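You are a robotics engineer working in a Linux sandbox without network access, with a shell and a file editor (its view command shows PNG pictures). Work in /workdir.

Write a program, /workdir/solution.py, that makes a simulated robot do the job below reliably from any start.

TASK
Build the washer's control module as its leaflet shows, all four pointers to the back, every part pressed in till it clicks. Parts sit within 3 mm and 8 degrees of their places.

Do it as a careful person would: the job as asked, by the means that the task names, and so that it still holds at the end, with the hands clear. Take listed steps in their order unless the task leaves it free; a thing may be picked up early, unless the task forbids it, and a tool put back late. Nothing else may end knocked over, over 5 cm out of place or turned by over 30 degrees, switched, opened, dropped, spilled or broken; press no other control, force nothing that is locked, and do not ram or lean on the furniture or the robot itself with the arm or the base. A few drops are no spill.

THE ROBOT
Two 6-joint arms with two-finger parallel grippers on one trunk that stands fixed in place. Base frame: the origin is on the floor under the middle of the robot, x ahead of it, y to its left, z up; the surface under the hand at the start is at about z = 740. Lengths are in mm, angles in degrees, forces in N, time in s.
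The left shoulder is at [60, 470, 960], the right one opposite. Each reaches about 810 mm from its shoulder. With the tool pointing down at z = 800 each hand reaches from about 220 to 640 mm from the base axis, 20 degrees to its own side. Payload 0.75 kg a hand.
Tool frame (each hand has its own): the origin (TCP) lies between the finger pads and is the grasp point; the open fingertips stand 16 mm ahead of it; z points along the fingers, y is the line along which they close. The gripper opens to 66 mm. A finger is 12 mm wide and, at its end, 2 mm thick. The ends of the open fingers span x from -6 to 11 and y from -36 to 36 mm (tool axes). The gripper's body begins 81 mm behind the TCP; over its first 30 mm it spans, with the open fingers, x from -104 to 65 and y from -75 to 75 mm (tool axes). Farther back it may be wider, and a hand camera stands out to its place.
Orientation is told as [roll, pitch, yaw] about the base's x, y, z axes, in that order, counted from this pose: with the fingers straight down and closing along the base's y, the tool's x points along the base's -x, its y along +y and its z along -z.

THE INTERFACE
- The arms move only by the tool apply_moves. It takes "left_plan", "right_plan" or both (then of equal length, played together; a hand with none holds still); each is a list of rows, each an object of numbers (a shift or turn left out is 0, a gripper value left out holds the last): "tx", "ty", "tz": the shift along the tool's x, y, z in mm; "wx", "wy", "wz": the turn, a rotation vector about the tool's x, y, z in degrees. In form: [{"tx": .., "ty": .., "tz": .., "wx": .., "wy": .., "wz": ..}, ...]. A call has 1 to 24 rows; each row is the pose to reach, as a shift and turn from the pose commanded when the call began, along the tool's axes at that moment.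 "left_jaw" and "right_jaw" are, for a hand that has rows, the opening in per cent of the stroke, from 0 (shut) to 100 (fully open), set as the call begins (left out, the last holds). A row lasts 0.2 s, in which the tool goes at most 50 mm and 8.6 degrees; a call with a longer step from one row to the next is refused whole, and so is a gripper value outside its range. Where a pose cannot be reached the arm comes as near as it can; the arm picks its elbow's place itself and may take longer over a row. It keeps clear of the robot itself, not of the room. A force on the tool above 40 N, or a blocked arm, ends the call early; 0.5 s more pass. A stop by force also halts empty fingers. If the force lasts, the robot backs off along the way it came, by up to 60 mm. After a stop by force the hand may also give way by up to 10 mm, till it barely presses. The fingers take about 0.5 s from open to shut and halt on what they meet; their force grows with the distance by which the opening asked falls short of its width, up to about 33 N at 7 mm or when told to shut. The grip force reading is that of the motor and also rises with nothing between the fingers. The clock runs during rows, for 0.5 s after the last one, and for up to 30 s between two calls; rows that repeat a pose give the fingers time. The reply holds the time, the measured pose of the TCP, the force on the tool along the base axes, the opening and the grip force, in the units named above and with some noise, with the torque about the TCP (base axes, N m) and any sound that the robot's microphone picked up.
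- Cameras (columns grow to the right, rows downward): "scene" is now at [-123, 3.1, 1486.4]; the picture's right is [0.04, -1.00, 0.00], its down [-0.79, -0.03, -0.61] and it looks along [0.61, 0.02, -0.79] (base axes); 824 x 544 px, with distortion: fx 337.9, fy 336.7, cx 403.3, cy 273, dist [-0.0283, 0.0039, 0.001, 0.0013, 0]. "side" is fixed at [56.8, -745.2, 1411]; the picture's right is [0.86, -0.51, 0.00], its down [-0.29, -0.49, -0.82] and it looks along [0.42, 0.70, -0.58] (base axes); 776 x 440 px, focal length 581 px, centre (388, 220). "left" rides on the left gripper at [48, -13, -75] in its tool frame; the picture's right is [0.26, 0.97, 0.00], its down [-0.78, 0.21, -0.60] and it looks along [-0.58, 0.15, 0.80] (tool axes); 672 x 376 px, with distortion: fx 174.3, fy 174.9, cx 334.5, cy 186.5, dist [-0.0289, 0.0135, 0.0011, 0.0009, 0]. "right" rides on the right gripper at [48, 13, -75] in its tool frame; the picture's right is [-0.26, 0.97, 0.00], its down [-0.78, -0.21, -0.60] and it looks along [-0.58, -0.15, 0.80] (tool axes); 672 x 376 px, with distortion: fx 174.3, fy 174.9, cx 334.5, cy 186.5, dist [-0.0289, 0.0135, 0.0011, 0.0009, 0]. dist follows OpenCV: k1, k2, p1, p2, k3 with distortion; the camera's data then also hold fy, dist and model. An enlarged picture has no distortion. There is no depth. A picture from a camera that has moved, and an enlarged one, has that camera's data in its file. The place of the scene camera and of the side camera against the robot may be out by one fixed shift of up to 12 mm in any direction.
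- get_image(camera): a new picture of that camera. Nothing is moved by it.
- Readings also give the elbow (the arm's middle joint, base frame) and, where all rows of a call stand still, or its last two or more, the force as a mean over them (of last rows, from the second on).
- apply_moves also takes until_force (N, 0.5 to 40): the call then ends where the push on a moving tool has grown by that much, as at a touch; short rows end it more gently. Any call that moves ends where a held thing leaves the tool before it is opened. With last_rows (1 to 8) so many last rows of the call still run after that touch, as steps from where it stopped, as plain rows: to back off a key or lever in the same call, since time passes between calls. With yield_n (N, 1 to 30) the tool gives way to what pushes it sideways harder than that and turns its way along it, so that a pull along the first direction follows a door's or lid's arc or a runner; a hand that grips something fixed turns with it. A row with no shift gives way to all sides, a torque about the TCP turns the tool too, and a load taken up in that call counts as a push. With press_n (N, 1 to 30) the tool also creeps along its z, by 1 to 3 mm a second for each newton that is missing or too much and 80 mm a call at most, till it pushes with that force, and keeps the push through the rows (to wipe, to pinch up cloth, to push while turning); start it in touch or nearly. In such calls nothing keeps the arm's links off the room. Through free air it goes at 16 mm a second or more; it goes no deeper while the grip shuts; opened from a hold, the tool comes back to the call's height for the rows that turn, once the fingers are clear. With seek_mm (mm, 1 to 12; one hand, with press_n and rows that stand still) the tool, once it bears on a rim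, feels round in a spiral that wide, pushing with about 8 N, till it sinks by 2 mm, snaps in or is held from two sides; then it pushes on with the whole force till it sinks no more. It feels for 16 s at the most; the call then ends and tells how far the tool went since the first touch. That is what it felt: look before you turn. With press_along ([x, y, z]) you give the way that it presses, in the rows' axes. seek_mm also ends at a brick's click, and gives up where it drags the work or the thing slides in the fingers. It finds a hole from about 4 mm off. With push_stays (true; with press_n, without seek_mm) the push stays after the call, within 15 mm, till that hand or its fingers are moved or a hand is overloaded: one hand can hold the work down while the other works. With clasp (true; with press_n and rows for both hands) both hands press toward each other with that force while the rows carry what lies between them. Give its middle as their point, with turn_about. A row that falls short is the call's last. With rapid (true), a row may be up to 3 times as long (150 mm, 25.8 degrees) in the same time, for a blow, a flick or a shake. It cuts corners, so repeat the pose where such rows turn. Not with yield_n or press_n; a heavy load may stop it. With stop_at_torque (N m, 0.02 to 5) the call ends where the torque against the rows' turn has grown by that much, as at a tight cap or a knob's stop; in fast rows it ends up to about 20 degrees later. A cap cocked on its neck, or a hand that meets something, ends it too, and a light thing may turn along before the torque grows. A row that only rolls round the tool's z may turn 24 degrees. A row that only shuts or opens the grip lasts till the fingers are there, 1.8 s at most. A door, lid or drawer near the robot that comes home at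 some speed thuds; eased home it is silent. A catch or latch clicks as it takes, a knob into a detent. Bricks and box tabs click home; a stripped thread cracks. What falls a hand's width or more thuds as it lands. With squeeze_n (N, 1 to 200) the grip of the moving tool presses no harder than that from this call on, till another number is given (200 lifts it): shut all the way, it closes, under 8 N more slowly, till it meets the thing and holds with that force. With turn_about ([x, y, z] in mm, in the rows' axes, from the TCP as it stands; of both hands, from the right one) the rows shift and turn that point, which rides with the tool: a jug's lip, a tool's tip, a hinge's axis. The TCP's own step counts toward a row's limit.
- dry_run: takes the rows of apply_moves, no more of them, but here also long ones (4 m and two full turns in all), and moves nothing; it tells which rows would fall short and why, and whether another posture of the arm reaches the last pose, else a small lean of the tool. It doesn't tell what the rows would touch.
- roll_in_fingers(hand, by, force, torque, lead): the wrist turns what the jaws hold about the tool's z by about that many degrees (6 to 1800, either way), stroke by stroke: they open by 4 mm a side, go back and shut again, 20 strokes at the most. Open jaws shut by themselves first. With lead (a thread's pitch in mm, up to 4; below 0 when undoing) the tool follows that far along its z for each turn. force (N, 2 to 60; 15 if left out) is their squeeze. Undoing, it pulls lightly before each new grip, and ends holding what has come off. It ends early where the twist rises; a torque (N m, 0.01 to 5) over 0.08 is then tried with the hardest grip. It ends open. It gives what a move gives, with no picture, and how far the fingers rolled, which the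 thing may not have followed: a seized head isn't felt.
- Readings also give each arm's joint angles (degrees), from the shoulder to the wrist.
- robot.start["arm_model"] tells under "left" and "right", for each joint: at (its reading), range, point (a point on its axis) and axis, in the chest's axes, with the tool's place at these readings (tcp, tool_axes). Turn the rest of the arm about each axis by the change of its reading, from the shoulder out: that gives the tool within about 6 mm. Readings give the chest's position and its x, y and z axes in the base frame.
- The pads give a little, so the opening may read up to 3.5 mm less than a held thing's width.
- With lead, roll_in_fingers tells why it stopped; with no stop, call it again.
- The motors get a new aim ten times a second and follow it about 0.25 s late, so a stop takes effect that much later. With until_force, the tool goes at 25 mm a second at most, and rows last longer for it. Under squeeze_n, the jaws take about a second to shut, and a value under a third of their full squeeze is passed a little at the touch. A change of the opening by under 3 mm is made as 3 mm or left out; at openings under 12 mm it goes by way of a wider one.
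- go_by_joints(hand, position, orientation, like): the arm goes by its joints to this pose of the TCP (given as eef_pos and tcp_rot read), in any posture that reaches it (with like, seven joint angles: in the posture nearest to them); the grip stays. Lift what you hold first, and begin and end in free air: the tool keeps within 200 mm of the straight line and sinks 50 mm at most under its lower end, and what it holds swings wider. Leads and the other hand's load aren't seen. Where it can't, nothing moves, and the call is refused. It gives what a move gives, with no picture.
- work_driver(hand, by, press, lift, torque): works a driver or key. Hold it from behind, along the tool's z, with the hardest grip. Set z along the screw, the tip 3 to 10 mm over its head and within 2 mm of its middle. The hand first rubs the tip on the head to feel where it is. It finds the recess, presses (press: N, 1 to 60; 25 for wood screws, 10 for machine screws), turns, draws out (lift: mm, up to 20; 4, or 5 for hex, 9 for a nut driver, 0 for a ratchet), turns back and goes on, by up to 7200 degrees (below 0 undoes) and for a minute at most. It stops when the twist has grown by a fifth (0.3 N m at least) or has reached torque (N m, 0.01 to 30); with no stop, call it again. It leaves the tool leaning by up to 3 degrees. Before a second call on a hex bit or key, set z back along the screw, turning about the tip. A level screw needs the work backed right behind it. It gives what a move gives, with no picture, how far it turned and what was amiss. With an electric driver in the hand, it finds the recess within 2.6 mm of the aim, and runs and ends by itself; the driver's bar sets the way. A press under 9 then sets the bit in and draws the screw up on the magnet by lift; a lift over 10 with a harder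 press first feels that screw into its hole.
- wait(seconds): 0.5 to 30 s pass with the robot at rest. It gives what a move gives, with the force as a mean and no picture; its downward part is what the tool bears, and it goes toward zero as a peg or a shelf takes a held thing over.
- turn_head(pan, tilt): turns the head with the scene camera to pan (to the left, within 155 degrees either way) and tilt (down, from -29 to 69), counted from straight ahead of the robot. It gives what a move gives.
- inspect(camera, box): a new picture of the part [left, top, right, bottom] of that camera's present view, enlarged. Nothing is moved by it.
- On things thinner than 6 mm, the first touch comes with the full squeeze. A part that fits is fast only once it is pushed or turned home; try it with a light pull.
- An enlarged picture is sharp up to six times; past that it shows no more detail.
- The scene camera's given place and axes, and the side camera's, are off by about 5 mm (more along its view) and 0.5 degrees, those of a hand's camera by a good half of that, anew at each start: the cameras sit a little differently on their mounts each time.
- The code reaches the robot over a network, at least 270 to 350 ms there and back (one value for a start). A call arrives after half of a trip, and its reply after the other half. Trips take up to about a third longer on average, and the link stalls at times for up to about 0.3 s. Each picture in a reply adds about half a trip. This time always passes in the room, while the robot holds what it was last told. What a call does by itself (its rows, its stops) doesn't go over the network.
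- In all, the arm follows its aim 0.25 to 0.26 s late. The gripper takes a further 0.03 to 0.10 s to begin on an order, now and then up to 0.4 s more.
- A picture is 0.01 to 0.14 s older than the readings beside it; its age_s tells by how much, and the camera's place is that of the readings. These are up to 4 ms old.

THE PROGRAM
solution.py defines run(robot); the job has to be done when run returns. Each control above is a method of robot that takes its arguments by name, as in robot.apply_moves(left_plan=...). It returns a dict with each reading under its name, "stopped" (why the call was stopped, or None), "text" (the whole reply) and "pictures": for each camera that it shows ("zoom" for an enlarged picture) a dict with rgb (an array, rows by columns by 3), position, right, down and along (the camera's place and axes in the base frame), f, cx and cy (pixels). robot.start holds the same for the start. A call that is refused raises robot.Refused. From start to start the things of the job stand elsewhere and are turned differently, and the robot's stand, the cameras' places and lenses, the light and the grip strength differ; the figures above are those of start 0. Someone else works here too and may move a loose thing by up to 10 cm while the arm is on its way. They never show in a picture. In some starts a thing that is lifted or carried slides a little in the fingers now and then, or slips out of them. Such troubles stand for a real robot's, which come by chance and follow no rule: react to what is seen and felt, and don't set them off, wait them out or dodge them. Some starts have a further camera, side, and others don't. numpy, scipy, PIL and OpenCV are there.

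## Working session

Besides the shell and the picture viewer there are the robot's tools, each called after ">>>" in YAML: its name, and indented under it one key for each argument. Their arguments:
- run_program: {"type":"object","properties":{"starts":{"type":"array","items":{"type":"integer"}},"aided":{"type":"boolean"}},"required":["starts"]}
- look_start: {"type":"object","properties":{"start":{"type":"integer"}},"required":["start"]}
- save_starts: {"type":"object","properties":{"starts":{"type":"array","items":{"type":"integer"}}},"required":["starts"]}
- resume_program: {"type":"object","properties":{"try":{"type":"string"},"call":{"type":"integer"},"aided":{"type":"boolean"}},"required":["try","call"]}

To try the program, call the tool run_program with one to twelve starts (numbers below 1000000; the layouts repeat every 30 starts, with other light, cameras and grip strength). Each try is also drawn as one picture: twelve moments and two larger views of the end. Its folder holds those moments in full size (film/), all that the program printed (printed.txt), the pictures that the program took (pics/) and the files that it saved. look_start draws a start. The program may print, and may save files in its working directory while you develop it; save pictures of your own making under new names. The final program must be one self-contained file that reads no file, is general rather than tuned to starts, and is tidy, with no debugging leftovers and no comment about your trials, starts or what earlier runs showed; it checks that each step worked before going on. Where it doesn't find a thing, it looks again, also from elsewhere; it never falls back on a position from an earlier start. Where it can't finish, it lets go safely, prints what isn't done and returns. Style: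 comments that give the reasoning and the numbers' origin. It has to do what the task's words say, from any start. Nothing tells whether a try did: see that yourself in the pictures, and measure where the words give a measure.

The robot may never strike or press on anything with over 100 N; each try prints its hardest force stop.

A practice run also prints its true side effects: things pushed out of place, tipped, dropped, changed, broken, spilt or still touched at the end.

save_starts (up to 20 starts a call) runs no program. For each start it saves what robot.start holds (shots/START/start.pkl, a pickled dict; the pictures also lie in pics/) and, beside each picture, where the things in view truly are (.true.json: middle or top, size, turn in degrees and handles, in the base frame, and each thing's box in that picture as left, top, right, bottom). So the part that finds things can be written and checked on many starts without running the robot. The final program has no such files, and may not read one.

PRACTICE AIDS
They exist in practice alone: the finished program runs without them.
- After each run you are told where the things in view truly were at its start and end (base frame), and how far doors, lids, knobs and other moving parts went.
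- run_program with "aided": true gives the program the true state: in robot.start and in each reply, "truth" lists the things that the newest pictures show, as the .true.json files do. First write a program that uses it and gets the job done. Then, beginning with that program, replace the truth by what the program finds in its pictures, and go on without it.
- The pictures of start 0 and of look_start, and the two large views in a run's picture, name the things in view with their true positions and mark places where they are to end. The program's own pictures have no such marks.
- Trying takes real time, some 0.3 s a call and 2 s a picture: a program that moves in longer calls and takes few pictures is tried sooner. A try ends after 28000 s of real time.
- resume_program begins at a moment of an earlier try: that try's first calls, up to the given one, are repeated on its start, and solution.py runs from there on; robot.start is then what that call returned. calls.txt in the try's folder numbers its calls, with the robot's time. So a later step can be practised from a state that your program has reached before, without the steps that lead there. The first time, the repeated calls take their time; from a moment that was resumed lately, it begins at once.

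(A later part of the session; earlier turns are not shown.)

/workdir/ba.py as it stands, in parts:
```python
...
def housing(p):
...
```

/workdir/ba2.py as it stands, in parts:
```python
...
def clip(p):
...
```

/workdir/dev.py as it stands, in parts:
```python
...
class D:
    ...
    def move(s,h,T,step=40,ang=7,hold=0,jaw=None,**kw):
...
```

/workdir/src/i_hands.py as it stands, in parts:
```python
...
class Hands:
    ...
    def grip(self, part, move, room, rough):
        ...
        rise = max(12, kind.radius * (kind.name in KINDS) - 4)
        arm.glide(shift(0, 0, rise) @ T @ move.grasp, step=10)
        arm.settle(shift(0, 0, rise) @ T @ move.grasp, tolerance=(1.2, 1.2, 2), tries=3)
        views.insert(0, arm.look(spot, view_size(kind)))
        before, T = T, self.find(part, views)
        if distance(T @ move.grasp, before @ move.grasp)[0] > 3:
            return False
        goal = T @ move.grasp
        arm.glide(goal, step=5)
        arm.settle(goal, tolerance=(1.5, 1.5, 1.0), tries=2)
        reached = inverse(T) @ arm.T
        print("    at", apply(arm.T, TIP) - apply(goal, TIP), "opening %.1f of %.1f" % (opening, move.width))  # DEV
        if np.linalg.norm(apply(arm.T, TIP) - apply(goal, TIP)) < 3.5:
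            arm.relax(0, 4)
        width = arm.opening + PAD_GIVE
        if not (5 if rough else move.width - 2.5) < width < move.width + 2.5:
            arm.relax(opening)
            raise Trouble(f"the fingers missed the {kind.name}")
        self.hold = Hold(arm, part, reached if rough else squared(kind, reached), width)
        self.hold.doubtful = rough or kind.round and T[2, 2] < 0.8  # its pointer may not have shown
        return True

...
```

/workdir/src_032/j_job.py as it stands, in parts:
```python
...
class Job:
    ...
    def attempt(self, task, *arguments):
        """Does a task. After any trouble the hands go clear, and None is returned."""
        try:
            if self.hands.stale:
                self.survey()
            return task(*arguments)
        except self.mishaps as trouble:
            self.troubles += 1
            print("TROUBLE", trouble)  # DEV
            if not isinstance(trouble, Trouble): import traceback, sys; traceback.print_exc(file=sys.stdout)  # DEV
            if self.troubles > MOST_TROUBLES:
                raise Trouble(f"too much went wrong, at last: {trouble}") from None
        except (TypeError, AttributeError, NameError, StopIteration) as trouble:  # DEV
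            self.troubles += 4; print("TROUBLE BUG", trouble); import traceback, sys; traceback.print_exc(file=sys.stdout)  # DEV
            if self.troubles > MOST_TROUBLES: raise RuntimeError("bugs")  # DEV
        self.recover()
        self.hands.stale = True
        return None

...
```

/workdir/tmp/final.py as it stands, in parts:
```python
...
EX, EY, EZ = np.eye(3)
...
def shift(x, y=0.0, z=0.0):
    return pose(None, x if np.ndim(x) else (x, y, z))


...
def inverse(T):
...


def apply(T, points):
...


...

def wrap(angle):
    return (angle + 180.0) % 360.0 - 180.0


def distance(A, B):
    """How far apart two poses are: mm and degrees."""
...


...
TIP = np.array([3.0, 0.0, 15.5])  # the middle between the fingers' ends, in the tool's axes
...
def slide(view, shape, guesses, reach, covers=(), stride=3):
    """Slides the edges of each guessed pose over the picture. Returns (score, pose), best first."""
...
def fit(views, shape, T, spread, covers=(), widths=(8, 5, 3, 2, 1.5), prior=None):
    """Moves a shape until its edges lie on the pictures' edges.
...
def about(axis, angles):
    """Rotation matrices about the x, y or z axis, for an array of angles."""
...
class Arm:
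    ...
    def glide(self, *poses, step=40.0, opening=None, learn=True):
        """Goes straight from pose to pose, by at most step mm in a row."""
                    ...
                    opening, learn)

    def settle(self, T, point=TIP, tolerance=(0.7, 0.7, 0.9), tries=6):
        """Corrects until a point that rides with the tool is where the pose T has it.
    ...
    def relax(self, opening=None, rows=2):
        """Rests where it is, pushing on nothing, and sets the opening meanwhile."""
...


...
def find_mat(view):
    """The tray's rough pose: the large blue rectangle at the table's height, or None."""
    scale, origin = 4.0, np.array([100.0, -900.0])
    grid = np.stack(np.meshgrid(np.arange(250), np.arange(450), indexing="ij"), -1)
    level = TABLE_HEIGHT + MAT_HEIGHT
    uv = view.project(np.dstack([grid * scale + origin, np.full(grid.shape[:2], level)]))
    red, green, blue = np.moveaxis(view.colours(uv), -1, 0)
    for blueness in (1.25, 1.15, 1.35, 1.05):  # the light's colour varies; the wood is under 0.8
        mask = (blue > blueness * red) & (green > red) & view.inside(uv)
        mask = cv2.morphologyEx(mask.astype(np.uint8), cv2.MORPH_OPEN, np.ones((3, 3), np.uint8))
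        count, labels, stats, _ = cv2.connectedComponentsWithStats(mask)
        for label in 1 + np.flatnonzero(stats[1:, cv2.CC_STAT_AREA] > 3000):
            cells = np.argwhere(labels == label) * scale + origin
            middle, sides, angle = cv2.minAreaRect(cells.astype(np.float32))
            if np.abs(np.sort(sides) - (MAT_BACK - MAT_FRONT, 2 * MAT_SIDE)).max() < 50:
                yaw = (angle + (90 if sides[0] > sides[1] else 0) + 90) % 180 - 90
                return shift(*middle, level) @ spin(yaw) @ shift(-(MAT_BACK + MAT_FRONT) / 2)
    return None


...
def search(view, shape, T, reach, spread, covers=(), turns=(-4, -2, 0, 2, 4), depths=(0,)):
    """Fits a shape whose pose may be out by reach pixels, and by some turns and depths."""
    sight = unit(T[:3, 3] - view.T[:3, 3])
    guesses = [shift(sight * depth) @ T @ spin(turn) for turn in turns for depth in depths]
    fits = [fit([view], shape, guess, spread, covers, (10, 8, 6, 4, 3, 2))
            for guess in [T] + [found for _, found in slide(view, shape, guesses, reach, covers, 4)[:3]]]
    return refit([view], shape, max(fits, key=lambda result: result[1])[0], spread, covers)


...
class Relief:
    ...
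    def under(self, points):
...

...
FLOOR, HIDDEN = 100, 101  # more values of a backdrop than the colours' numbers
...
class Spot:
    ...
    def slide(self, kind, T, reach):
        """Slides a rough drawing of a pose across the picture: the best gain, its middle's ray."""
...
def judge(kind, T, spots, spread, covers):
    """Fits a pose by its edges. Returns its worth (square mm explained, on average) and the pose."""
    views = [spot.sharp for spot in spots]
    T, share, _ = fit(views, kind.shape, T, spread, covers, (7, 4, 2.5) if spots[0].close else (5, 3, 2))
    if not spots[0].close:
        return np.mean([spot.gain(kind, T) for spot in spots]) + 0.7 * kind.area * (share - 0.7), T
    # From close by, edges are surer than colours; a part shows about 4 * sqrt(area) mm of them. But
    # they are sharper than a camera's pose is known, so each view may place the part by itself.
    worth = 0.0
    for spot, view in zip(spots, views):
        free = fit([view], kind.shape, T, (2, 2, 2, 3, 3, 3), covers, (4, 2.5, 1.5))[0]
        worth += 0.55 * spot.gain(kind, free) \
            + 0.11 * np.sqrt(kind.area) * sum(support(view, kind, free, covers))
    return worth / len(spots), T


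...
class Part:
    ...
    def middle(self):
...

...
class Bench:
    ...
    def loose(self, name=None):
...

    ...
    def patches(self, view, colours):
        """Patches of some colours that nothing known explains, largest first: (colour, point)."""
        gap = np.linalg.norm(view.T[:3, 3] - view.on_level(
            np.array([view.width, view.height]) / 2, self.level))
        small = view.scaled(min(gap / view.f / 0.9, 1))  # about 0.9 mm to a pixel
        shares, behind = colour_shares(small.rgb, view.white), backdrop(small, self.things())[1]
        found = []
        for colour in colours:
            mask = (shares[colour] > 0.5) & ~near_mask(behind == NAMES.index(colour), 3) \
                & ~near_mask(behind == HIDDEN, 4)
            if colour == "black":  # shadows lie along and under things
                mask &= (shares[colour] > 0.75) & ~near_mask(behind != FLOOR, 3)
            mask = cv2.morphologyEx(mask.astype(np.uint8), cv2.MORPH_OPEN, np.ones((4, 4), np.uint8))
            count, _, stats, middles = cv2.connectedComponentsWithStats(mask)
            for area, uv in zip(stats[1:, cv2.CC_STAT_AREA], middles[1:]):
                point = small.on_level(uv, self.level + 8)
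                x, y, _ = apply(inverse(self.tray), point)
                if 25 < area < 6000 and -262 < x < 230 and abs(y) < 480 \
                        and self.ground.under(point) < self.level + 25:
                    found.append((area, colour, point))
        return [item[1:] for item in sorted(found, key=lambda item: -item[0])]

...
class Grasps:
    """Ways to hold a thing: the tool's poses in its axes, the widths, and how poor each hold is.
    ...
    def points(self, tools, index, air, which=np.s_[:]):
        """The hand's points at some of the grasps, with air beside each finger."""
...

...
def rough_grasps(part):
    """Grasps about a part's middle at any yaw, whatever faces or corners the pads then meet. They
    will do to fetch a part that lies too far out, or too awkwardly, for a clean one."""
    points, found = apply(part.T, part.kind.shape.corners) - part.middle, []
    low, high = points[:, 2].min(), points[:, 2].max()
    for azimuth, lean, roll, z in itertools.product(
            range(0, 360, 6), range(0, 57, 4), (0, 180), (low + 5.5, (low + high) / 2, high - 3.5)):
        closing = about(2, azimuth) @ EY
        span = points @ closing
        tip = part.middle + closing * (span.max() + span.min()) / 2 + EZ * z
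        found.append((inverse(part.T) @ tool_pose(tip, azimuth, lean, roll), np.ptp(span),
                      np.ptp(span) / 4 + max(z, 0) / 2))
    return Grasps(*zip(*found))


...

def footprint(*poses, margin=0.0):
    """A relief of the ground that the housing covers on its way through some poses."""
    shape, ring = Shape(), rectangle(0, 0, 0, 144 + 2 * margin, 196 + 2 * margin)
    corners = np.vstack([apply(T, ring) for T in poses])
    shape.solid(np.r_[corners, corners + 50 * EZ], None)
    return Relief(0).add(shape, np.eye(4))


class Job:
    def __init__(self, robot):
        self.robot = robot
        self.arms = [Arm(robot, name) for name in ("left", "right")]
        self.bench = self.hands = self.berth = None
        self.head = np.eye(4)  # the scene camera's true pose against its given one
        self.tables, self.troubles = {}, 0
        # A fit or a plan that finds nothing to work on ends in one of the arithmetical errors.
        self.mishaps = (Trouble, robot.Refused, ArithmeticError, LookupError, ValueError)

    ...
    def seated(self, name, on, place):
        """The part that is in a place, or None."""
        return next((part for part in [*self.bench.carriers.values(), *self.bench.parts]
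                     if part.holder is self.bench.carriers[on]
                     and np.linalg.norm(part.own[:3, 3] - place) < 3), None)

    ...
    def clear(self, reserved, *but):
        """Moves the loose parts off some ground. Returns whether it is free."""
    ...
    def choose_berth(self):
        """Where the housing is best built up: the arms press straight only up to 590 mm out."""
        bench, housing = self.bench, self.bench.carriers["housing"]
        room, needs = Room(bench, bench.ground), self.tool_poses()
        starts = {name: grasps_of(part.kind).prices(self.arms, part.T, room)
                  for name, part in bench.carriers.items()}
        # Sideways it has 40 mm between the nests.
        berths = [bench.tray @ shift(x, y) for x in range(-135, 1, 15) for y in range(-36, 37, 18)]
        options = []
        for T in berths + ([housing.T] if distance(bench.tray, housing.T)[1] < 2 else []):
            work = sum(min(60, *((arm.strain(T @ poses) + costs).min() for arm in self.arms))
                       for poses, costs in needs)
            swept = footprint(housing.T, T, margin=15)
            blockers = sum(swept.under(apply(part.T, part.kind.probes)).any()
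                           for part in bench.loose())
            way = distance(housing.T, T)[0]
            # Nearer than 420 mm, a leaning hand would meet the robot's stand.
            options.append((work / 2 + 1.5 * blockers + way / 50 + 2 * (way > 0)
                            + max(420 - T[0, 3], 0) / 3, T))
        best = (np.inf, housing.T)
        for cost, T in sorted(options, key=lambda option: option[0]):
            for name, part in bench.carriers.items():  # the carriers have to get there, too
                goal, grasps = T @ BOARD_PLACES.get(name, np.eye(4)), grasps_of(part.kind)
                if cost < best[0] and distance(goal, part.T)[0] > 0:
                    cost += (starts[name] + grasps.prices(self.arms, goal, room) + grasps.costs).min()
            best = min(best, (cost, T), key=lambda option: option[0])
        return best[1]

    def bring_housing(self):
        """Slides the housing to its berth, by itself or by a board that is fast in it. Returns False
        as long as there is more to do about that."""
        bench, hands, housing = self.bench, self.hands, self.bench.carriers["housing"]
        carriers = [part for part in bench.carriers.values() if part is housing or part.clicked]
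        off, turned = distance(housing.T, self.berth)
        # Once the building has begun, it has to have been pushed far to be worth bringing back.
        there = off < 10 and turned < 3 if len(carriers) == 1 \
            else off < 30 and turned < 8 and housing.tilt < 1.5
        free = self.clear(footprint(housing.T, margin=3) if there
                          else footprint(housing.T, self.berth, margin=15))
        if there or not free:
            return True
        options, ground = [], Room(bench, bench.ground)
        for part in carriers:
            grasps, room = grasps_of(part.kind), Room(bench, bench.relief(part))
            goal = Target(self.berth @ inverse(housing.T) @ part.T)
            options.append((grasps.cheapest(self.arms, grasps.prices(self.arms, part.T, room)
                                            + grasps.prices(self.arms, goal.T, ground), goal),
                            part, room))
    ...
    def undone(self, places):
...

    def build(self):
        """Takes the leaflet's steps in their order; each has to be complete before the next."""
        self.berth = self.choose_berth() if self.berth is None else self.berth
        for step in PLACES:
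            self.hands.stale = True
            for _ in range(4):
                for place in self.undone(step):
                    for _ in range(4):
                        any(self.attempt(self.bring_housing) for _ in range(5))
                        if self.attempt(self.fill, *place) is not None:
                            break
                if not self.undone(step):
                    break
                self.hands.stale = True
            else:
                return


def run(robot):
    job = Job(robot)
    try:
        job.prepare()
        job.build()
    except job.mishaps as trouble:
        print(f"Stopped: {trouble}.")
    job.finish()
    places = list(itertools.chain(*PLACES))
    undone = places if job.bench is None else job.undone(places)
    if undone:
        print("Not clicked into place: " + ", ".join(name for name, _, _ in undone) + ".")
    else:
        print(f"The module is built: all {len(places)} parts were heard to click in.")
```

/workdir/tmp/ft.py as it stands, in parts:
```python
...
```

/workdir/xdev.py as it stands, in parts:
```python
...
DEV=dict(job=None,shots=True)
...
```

```bash
cd /workdir && grep -l "TROUBLE BUG\|Traceback" runs/0{29,30,31,32}_*/log.txt; grep -h "TROUBLE" runs/0{30,31,32}_*/log.txt | cut -c1-70 | sort | uniq -c | sort -rn | head -30
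python - <<'E'
import re
def sub(f,a,b,n=1):
    s=open(f).read(); assert s.count(a)==n,(f,a,s.count(a)); open(f,'w').write(s.replace(a,b))
sub('src/h_plan.py','''        closing = about(2, azimuth) @ EY
        span = points @ closing
        tip = part.middle + closing * (span.max() + span.min()) / 2 + EZ * z
''','''        ahead, closing, _ = about(2, azimuth).T
        span = points @ closing
        # Leaning pads lie behind their ends, and would squeeze the part out unless these pass it.
        tip = part.middle + closing * (span.max() + span.min()) / 2 + EZ * z \\
            + ahead * 7 * np.sin(np.radians(lean))
''')
sub('src/h_plan.py','''max(z, 0) / 2))
    return Grasps(*zip(*found))''','''max(z, 0) / 2))
    return Grasps(*zip(*found), slack=0.5)''')
sub('src/j_job.py','''class Job:
''','''def swept(start, end):
    """The ground that the housing needs in order to slide, with 15 mm to spare but behind it."""
    return footprint(shift((end - start)[:3, 3].clip(-15, 15)) @ start, end, margin=15)


class Job:
''')
sub('src/j_job.py','''            swept = footprint(housing.T, T, margin=15)
            blockers = sum(swept.under(apply(part.T, part.kind.probes)).any()
                           for part in bench.loose())
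            way = distance(housing.T, T)[0]
''','''            ground, way = swept(housing.T, T), distance(housing.T, T)[0]
            blockers = sum(ground.under(apply(part.T, part.kind.probes)).any()
                           for part in bench.loose())
''')
sub('src/j_job.py','''        free = self.clear(footprint(housing.T, margin=3) if there
                          else footprint(housing.T, self.berth, margin=15))
''','''        free = self.clear(footprint(housing.T, margin=3) if there else swept(housing.T, self.berth))
''')
sub('src/j_job.py','''        self.berth = self.choose_berth() if self.berth is None else self.berth
''','''        berth = self.berth  # DEV
        self.berth = self.choose_berth()
        if berth is not None: self.berth = berth  # DEV
''')
sub('src/i_hands.py','''        arm.glide(goal, step=5)
        arm.settle(goal, tolerance=(1.5, 1.5, 1.0), tries=2)
        reached = inverse(T) @ arm.T
        print("    at", apply(arm.T, TIP) - apply(goal, TIP), "opening %.1f of %.1f" % (opening, move.width))  # DEV
        if np.linalg.norm(apply(arm.T, TIP) - apply(goal, TIP)) < 3.5:
            arm.relax(0, 4)
''','''        for _ in range(2):  # a correction upward may overshoot, for the shoulder sticks, then jumps
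            arm.glide(goal, step=5)
            arm.settle(goal, tolerance=(1.5, 1.5, 1.0), tries=2)
            reached = inverse(T) @ arm.T
            print("    at", apply(arm.T, TIP) - apply(goal, TIP), "opening %.1f of %.1f" % (opening, move.width))  # DEV
            if np.linalg.norm(apply(arm.T, TIP) - apply(goal, TIP)) < 3.5:
                arm.relax(0, 4)
                break
''')
E
python tmp/ft.py 2>&1 | grep -A2 "^at\|^yaw" | grep -v "slack 0 \|^--" | head -24; python final.py tmp/final.py; awk 'length>100{print FILENAME":"FNR": "length}' tmp/final.py | wc -l;  awk 'length>103{print FNR": "$0}' tmp/final.py
```

```text
runs/030_start11/log.txt
runs/030_start8/log.txt
runs/031_start33/log.txt
runs/032_start32/log.txt
runs/032_start34/log.txt
runs/032_start39/log.txt
runs/032_start42/log.txt
runs/032_start44/log.txt
runs/032_start45/log.txt
runs/032_start47/log.txt
runs/032_start48/log.txt
runs/032_start49/log.txt
runs/032_start62/log.txt
runs/032_start64/log.txt
     22 TROUBLE the main board is not where it was
     17 TROUBLE the left arm fell short
     16 TROUBLE a black relay is not where it was
      8 TROUBLE the fingers missed the clip
      6 TROUBLE the left arm was stopped: stopped in row 5 (left hand): the fo
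      6 TROUBLE the black relay does not stand in its seat as it should
      5 TROUBLE the fingers missed the blue relay
      4 TROUBLE the fingers missed the yellow key
      4 TROUBLE the fingers missed the fuse
      3 TROUBLE the fingers missed the knob
      3 TROUBLE the black relay sticks in its socket
      2 TROUBLE the left arm was stopped: stopped in row 7 (left hand): the fo
      2 TROUBLE the left arm was stopped: stopped in row 21 (left hand): the f
      2 TROUBLE the left arm was stopped: stopped in row 10 (left hand): the f
      2 TROUBLE the fingers missed the housing
      2 TROUBLE the fingers missed the black relay
      2 TROUBLE a fuse is not where it was
      2 TROUBLE a clip is not where it was
      1 TROUBLE the right arm was stopped: stopped in row 8 (right hand): the 
      1 TROUBLE the right arm was stopped: stopped in row 16 (right hand): the
      1 TROUBLE the right arm was stopped: stopped in row 10 (right hand): the
      1 TROUBLE the left arm's way leads out of its reach
      1 TROUBLE the left arm was stopped: stopped in row 7 (left hand): the he
      1 TROUBLE the left arm was stopped: stopped in row 4 (left hand): the he
      1 TROUBLE the left arm was stopped: stopped in row 15 (left hand): the h
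      1 TROUBLE the left arm was stopped: stopped in row 11 (left hand): the f
      1 TROUBLE the knob board does not stand in its seat as it should
      1 TROUBLE the jumper sticks in its socket
      1 TROUBLE the jumper is no longer in its seat
      1 TROUBLE the jumper does not stand in its seat as it should
at [115.85  96.38  -5.93]
 slack 0.4 left 7.9 n 16 lean 40 w 18.2 tip [ 4.4  -0.94  1.53] elbow 43
yaw 0 at [95.3 92.8  5. ]
 slack 0.4 left 5.6 n 317 lean 40 w 16.6 tip [ 4.47 -0.47  0.5 ] elbow 47
yaw 20 at [95.3 92.8  5. ]
 slack 0.4 left 6.6 n 316 lean 40 w 20.6 tip [ 4.48 -0.4   0.5 ] elbow 47
yaw 40 at [95.3 92.8  5. ]
 slack 0.4 left 6.9 n 331 lean 32 w 24.4 tip [ 5.4  -0.13  0.  ] elbow 47
yaw 60 at [95.3 92.8  5. ]
 slack 0.4 left 6.8 n 336 lean 32 w 24.0 tip [5.21 1.61 0.  ] elbow 46
yaw 80 at [95.3 92.8  5. ]
 slack 0.4 left 7.0 n 340 lean 36 w 24.0 tip [ 3.04 -3.    0.  ] elbow 48
yaw 100 at [95.3 92.8  5. ]
 slack 0.4 left 5.9 n 346 lean 36 w 19.6 tip [ 2.06 -3.56  0.  ] elbow 48
yaw 120 at [95.3 92.8  5. ]
 slack 0.4 left 4.8 n 340 lean 36 w 15.0 tip [ 2.06 -3.56  0.  ] elbow 48
yaw 140 at [95.3 92.8  5. ]
 slack 0.4 left 4.6 n 341 lean 32 w 15.5 tip [ 2.76 -2.48  0.  ] elbow 49
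yaw 160 at [95.3 92.8  5. ]
 slack 0.4 left 4.8 n 339 lean 32 w 16.1 tip [ 3.39 -1.51  0.  ] elbow 48
2951 lines; long: [671, 1173, 1400, 1470, 1791]
31
671:     return borne.sum(), borne[np.abs(samples.points[:, 2] - kind.middle[2]) > kind.middle[2] + 0.5].sum()
1173:             for guess in [T] + [found for _, found in slide(view, shape, guesses, reach, covers, 4)[:3]]]
1400:                         p = np.maximum(p, 0.55 * (1 - floor - shares["shadow"]) * (self.behind == FLOOR))
1470:     T, share, _ = fit(views, kind.shape, T, spread, covers, (7, 4, 2.5) if spots[0].close else (5, 3, 2))
1791:         return part.worth > (0.55 if misled else 0.36 * (part.kind.colour in ("black", "cream", "white")))grep: runs/029_*/log.txt: No such file or directory
```

```bash
cd /workdir && grep -h -A14 "Traceback" runs/030_start{11,8}/log.txt runs/031_start33/log.txt | grep "Error\|TROUBLE BUG" | sort | uniq -c; grep -c "main board is not where" runs/0{30,31,32}_*/log.txt | grep -v ":0"; grep -c "fell short" runs/0{30,31,32}_*/log.txt | grep -v ":0"
python - <<'E'
def sub(f,a,b,n=1):
    s=open(f).read(); assert s.count(a)==n,(f,a,s.count(a)); open(f,'w').write(s.replace(a,b))
sub('src/d_view.py','''    return borne.sum(), borne[np.abs(samples.points[:, 2] - kind.middle[2]) > kind.middle[2] + 0.5].sum()
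''','''    beyond = np.abs(samples.points[:, 2] - kind.middle[2]) > kind.middle[2] + 0.5
    return borne.sum(), borne[beyond].sum()
''')
sub('src/f_bench.py','''    fits = [fit([view], shape, guess, spread, covers, (10, 8, 6, 4, 3, 2))
            for guess in [T] + [found for _, found in slide(view, shape, guesses, reach, covers, 4)[:3]]]
''','''    slid = [found for _, found in slide(view, shape, guesses, reach, covers, 4)[:3]]
    fits = [fit([view], shape, guess, spread, covers, (10, 8, 6, 4, 3, 2)) for guess in [T, *slid]]
''')
sub('src/g_parts.py','''                        p = np.maximum(p, 0.55 * (1 - floor - shares["shadow"]) * (self.behind == FLOOR))
''','''                        other = (1 - floor - shares["shadow"]) * (self.behind == FLOOR)
                        p = np.maximum(p, 0.55 * other)
''')
sub('src/g_parts.py','''    views = [spot.sharp for spot in spots]
    T, share, _ = fit(views, kind.shape, T, spread, covers, (7, 4, 2.5) if spots[0].close else (5, 3, 2))
    if not spots[0].close:
''','''    views, close = [spot.sharp for spot in spots], spots[0].close
    T, share, _ = fit(views, kind.shape, T, spread, covers, (7, 4, 2.5) if close else (5, 3, 2))
    if not close:
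''')
sub('src/g_parts.py','''        return part.worth > (0.55 if misled else 0.36 * (part.kind.colour in ("black", "cream", "white")))
''','''        dull = part.kind.colour in ("black", "cream", "white")
        return part.worth > (0.55 if misled else 0.36 * dull)
''')
E
python final.py tmp/final.py; awk 'length>100{print FNR": "$0}' tmp/final.py
python - <<'E'
import ast,re,collections
s=open('/workdir/tmp/final.py').read(); t=ast.parse(s)
names=collections.Counter(re.findall(r'[A-Za-z_]\w*',re.sub(r'#.*|"""[\s\S]*?"""','',s)))
print('once:',[n.name for n in ast.walk(t) if isinstance(n,(ast.FunctionDef,ast.ClassDef)) and names[n.name]==1])
print('stored once:',sorted({n.id for n in ast.walk(t) if isinstance(n,ast.Name) and isinstance(n.ctx,ast.Store) and names[n.id]==1}|{n.attr for n in ast.walk(t) if isinstance(n,ast.Attribute) and isinstance(n.ctx,ast.Store) and names[n.attr]==1}))
for f in ast.walk(t):
    if isinstance(f,ast.FunctionDef):
        st={n.id for n in ast.walk(f) if isinstance(n,ast.Name) and isinstance(n.ctx,ast.Store)}|{a.arg for a in f.args.args}
        ld={n.id for n in ast.walk(f) if isinstance(n,ast.Name) and isinstance(n.ctx,ast.Load)}
        u=st-ld-{'_','self'}
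        if u: print(f.name,u)
E
python -m pyflakes tmp/final.py 2>&1 | head
```

```text
runs/030_start11/log.txt:22
runs/030_start11/log.txt:2
runs/030_start8/log.txt:1
runs/031_start33/log.txt:14
2954 lines; long: []
219:         self.handles = [(np.array(middle, float), np.array(size, float)) for middle, size in handles]
612:         self.weight = edges[self.index, 14] / np.where(self.outline, 1, 1 + edges[self.index, 12] ** 4)
670:     borne = np.sqrt(samples.weight) * (2 * worth - 1) * 7.5 / crowd.sum(1).clip(2.5) * depth / view.f
705:         before, after = view.rays([uv.mean(0), uv.mean(0) + np.array([column, row]) * stride - reach])
880:         both grow with the wrist's reach. The figures are fitted to aims and readings in free air."""
1418:         return GRAIN ** 2 * (sum(evidence[image == k + 1, k].sum() for k in range(len(kind.colours)))
1470:     """Fits a pose by its edges. Returns its worth (square mm explained, on average) and the pose."""
1499:     """Looks for a part near a point: resting in one of some orientations, or else leaning anyhow."""
1644:             spread = spread_for(T, 1.5, 0.5, 2, 4) if len(guesses) == 1 else (1.5, 1.5, 1.5, 4, 4, 4)
1656:                     worth, other = judge(kind, other, spots, spread_for(other, 1.5, 1, 4, 4), covers)
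1662:         return [part for part in self.parts if part.holder is None and name in (None, part.kind.name)]
1691:             mask = cv2.morphologyEx(mask.astype(np.uint8), cv2.MORPH_OPEN, np.ones((4, 4), np.uint8))
1847:         tight = (room.relief if slack else room.tight).gap(self.points(tools, live, NARROW, FINGERS))
1862:             row[down] = sum(arm.strain(shift(0, 0, z) @ tools[down], self.slack) / 2 for z in (0, 70))
1893:             inset = np.minimum(length / 2 - np.abs(u + edge * c), size[2] / 2 - np.abs(z + edge * s))
1924:     every = Grasps(*zip(*(grasp for handle in kind.handles for grasp in side_grasps(kind, *handle))))
2022:         air[stations.flat:] = 20 + bench.clearance(spots[stations.flat:], relief, 10.5) - kind.radius
2334:         """After trouble: lets go of a thing that has slipped out, or would lift the module along."""
2494:             if target.holder is not self.bench.stand and (self.hold.engaged or self.clicks > clicks):
2511:             T, share, _ = max((fit([view], kind.shape, home @ shift(0, 0, z), (1.5, 1.5, 1.5, 4, 4, 4),
2626:                 # The tray lies level on the table; what the picture says else is the camera's error.
2717:                 self.attempt(self.put_away, Room(self.bench, self.bench.relief(self.hands.hold.part)))
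2756:         if hold.part.kind.name in BOARD_PLACES and feasible(hold.arm, hold.grasp, hold.width, T, room):
2762:         """Takes a part that no clean grasp reaches to open ground. Returns whether a hand can try."""
2859:                     cost += (starts[name] + grasps.prices(self.arms, goal, room) + grasps.costs).min()
2864:         """Slides the housing to its berth, by itself or by a board that is fast in it. Returns False
once: ['wrap', 'run']
stored once: []
find_mat {'count'}
patches {'count'}
seated {'name'}
python3.13: No module named pyflakes
```

```bash
cd /workdir && grep -h -A40 "Traceback" runs/030_start{11,8}/log.txt runs/031_start33/log.txt | grep -E "^[A-Za-z_.]+(Error|Exception|Refused|Exit|Trouble)" | cut -c1-150 | sort | uniq -c; grep -c "wrap(" xdev.py
python - <<'E'
def sub(f,a,b,n=1):
    s=open(f).read(); assert s.count(a)==n,(f,a,s.count(a)); open(f,'w').write(s.replace(a,b))
sub('src/a_geo.py','''def wrap(angle):
    return (angle + 180.0) % 360.0 - 180.0
''','''def wrap(angle): return (angle + 180.0) % 360.0 - 180.0  # DEV
''')
sub('src/f_bench.py','        count, labels, stats, _ = cv2','        _, labels, stats, _ = cv2')
sub('src/g_parts.py','            count, _, stats, middles = cv2','            _, _, stats, middles = cv2')
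sub('src/j_job.py','''                     if part.holder is self.bench.carriers[on]
''','''                     if part.kind.name == name and part.holder is self.bench.carriers[on]
''')
sub('src/j_job.py','''            print("TROUBLE", trouble)  # DEV
''','''            print("TROUBLE", end=" ")  # DEV
            print(f"Looking again: {trouble}.")
''')
sub('src/j_job.py','''                if not self.undone(step):
                    break
''','''                if not self.undone(step):
                    print(f"Clicked in: {names_of(step)}.")
                    break
''')
sub('src/j_job.py','''        print("Not clicked into place: " + ", ".join(name for name, _, _ in undone) + ".")
''','''        print(f"Not clicked into place: {names_of(undone)}.")
''')
sub('src/j_job.py','''def footprint(''','''def names_of(places):
    return ", ".join(name for name, _, _ in places)


def footprint(''')
E
./mk.sh; python -c "import py_compile;py_compile.compile('solution.py',doraise=True)"; python final.py; grep -n "DEV\|dev_\|shot(\|open(\|print(" solution.py; sed -n '/^def run/,$p' solution.py; sed -n '/    def attempt/,/    def recover/p;/    def build/,/^def run/p' solution.py; python -c "
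import solution; print('ok')"; rm -rf src_033; cp -r src src_033; cp solution.py tmp/final_033.py
```

```text
      2 RuntimeError: out of real time
1
2956 lines; long: []
2589:def footprint(*poses, margin=0.0):
2599:    return footprint(shift((end - start)[:3, 3].clip(-15, 15)) @ start, end, margin=15)
2685:            print(f"Looking again: {trouble}.")
2873:        free = self.clear(footprint(housing.T, margin=3) if there else swept(housing.T, self.berth))
2915:                    self.clear(footprint(shift(part.middle)), part)
2935:                    print(f"Clicked in: {names_of(step)}.")
2948:        print(f"Stopped: {trouble}.")
2953:        print(f"Not clicked into place: {names_of(undone)}.")
2955:        print(f"The module is built: all {len(places)} parts were heard to click in.")
def run(robot):
    job = Job(robot)
    try:
        job.prepare()
        job.build()
    except job.mishaps as trouble:
        print(f"Stopped: {trouble}.")
    job.finish()
    places = list(itertools.chain(*PLACES))
    undone = places if job.bench is None else job.undone(places)
    if undone:
        print(f"Not clicked into place: {names_of(undone)}.")
    else:
        print(f"The module is built: all {len(places)} parts were heard to click in.")
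    def attempt(self, task, *arguments):
        """Does a task. After any trouble the hands go clear, and None is returned."""
        try:
            if self.hands.stale:
                self.survey()
            return task(*arguments)
        except self.mishaps as trouble:
            self.troubles += 1
            print(f"Looking again: {trouble}.")
            if self.troubles > MOST_TROUBLES:
                raise Trouble(f"too much went wrong, at last: {trouble}") from None
        self.recover()
        self.hands.stale = True
        return None

    def recover(self):
    def build(self):
        """Takes the leaflet's steps in their order; each has to be complete before the next."""
        self.berth = self.choose_berth()
        for step in PLACES:
            self.hands.stale = True
            for _ in range(4):
                for place in self.undone(step):
                    for _ in range(4):
                        any(self.attempt(self.bring_housing) for _ in range(5))
                        if self.attempt(self.fill, *place) is not None:
                            break
                if not self.undone(step):
                    print(f"Clicked in: {names_of(step)}.")
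                    break
                self.hands.stale = True
            else:
                return


def run(robot):
ok
```

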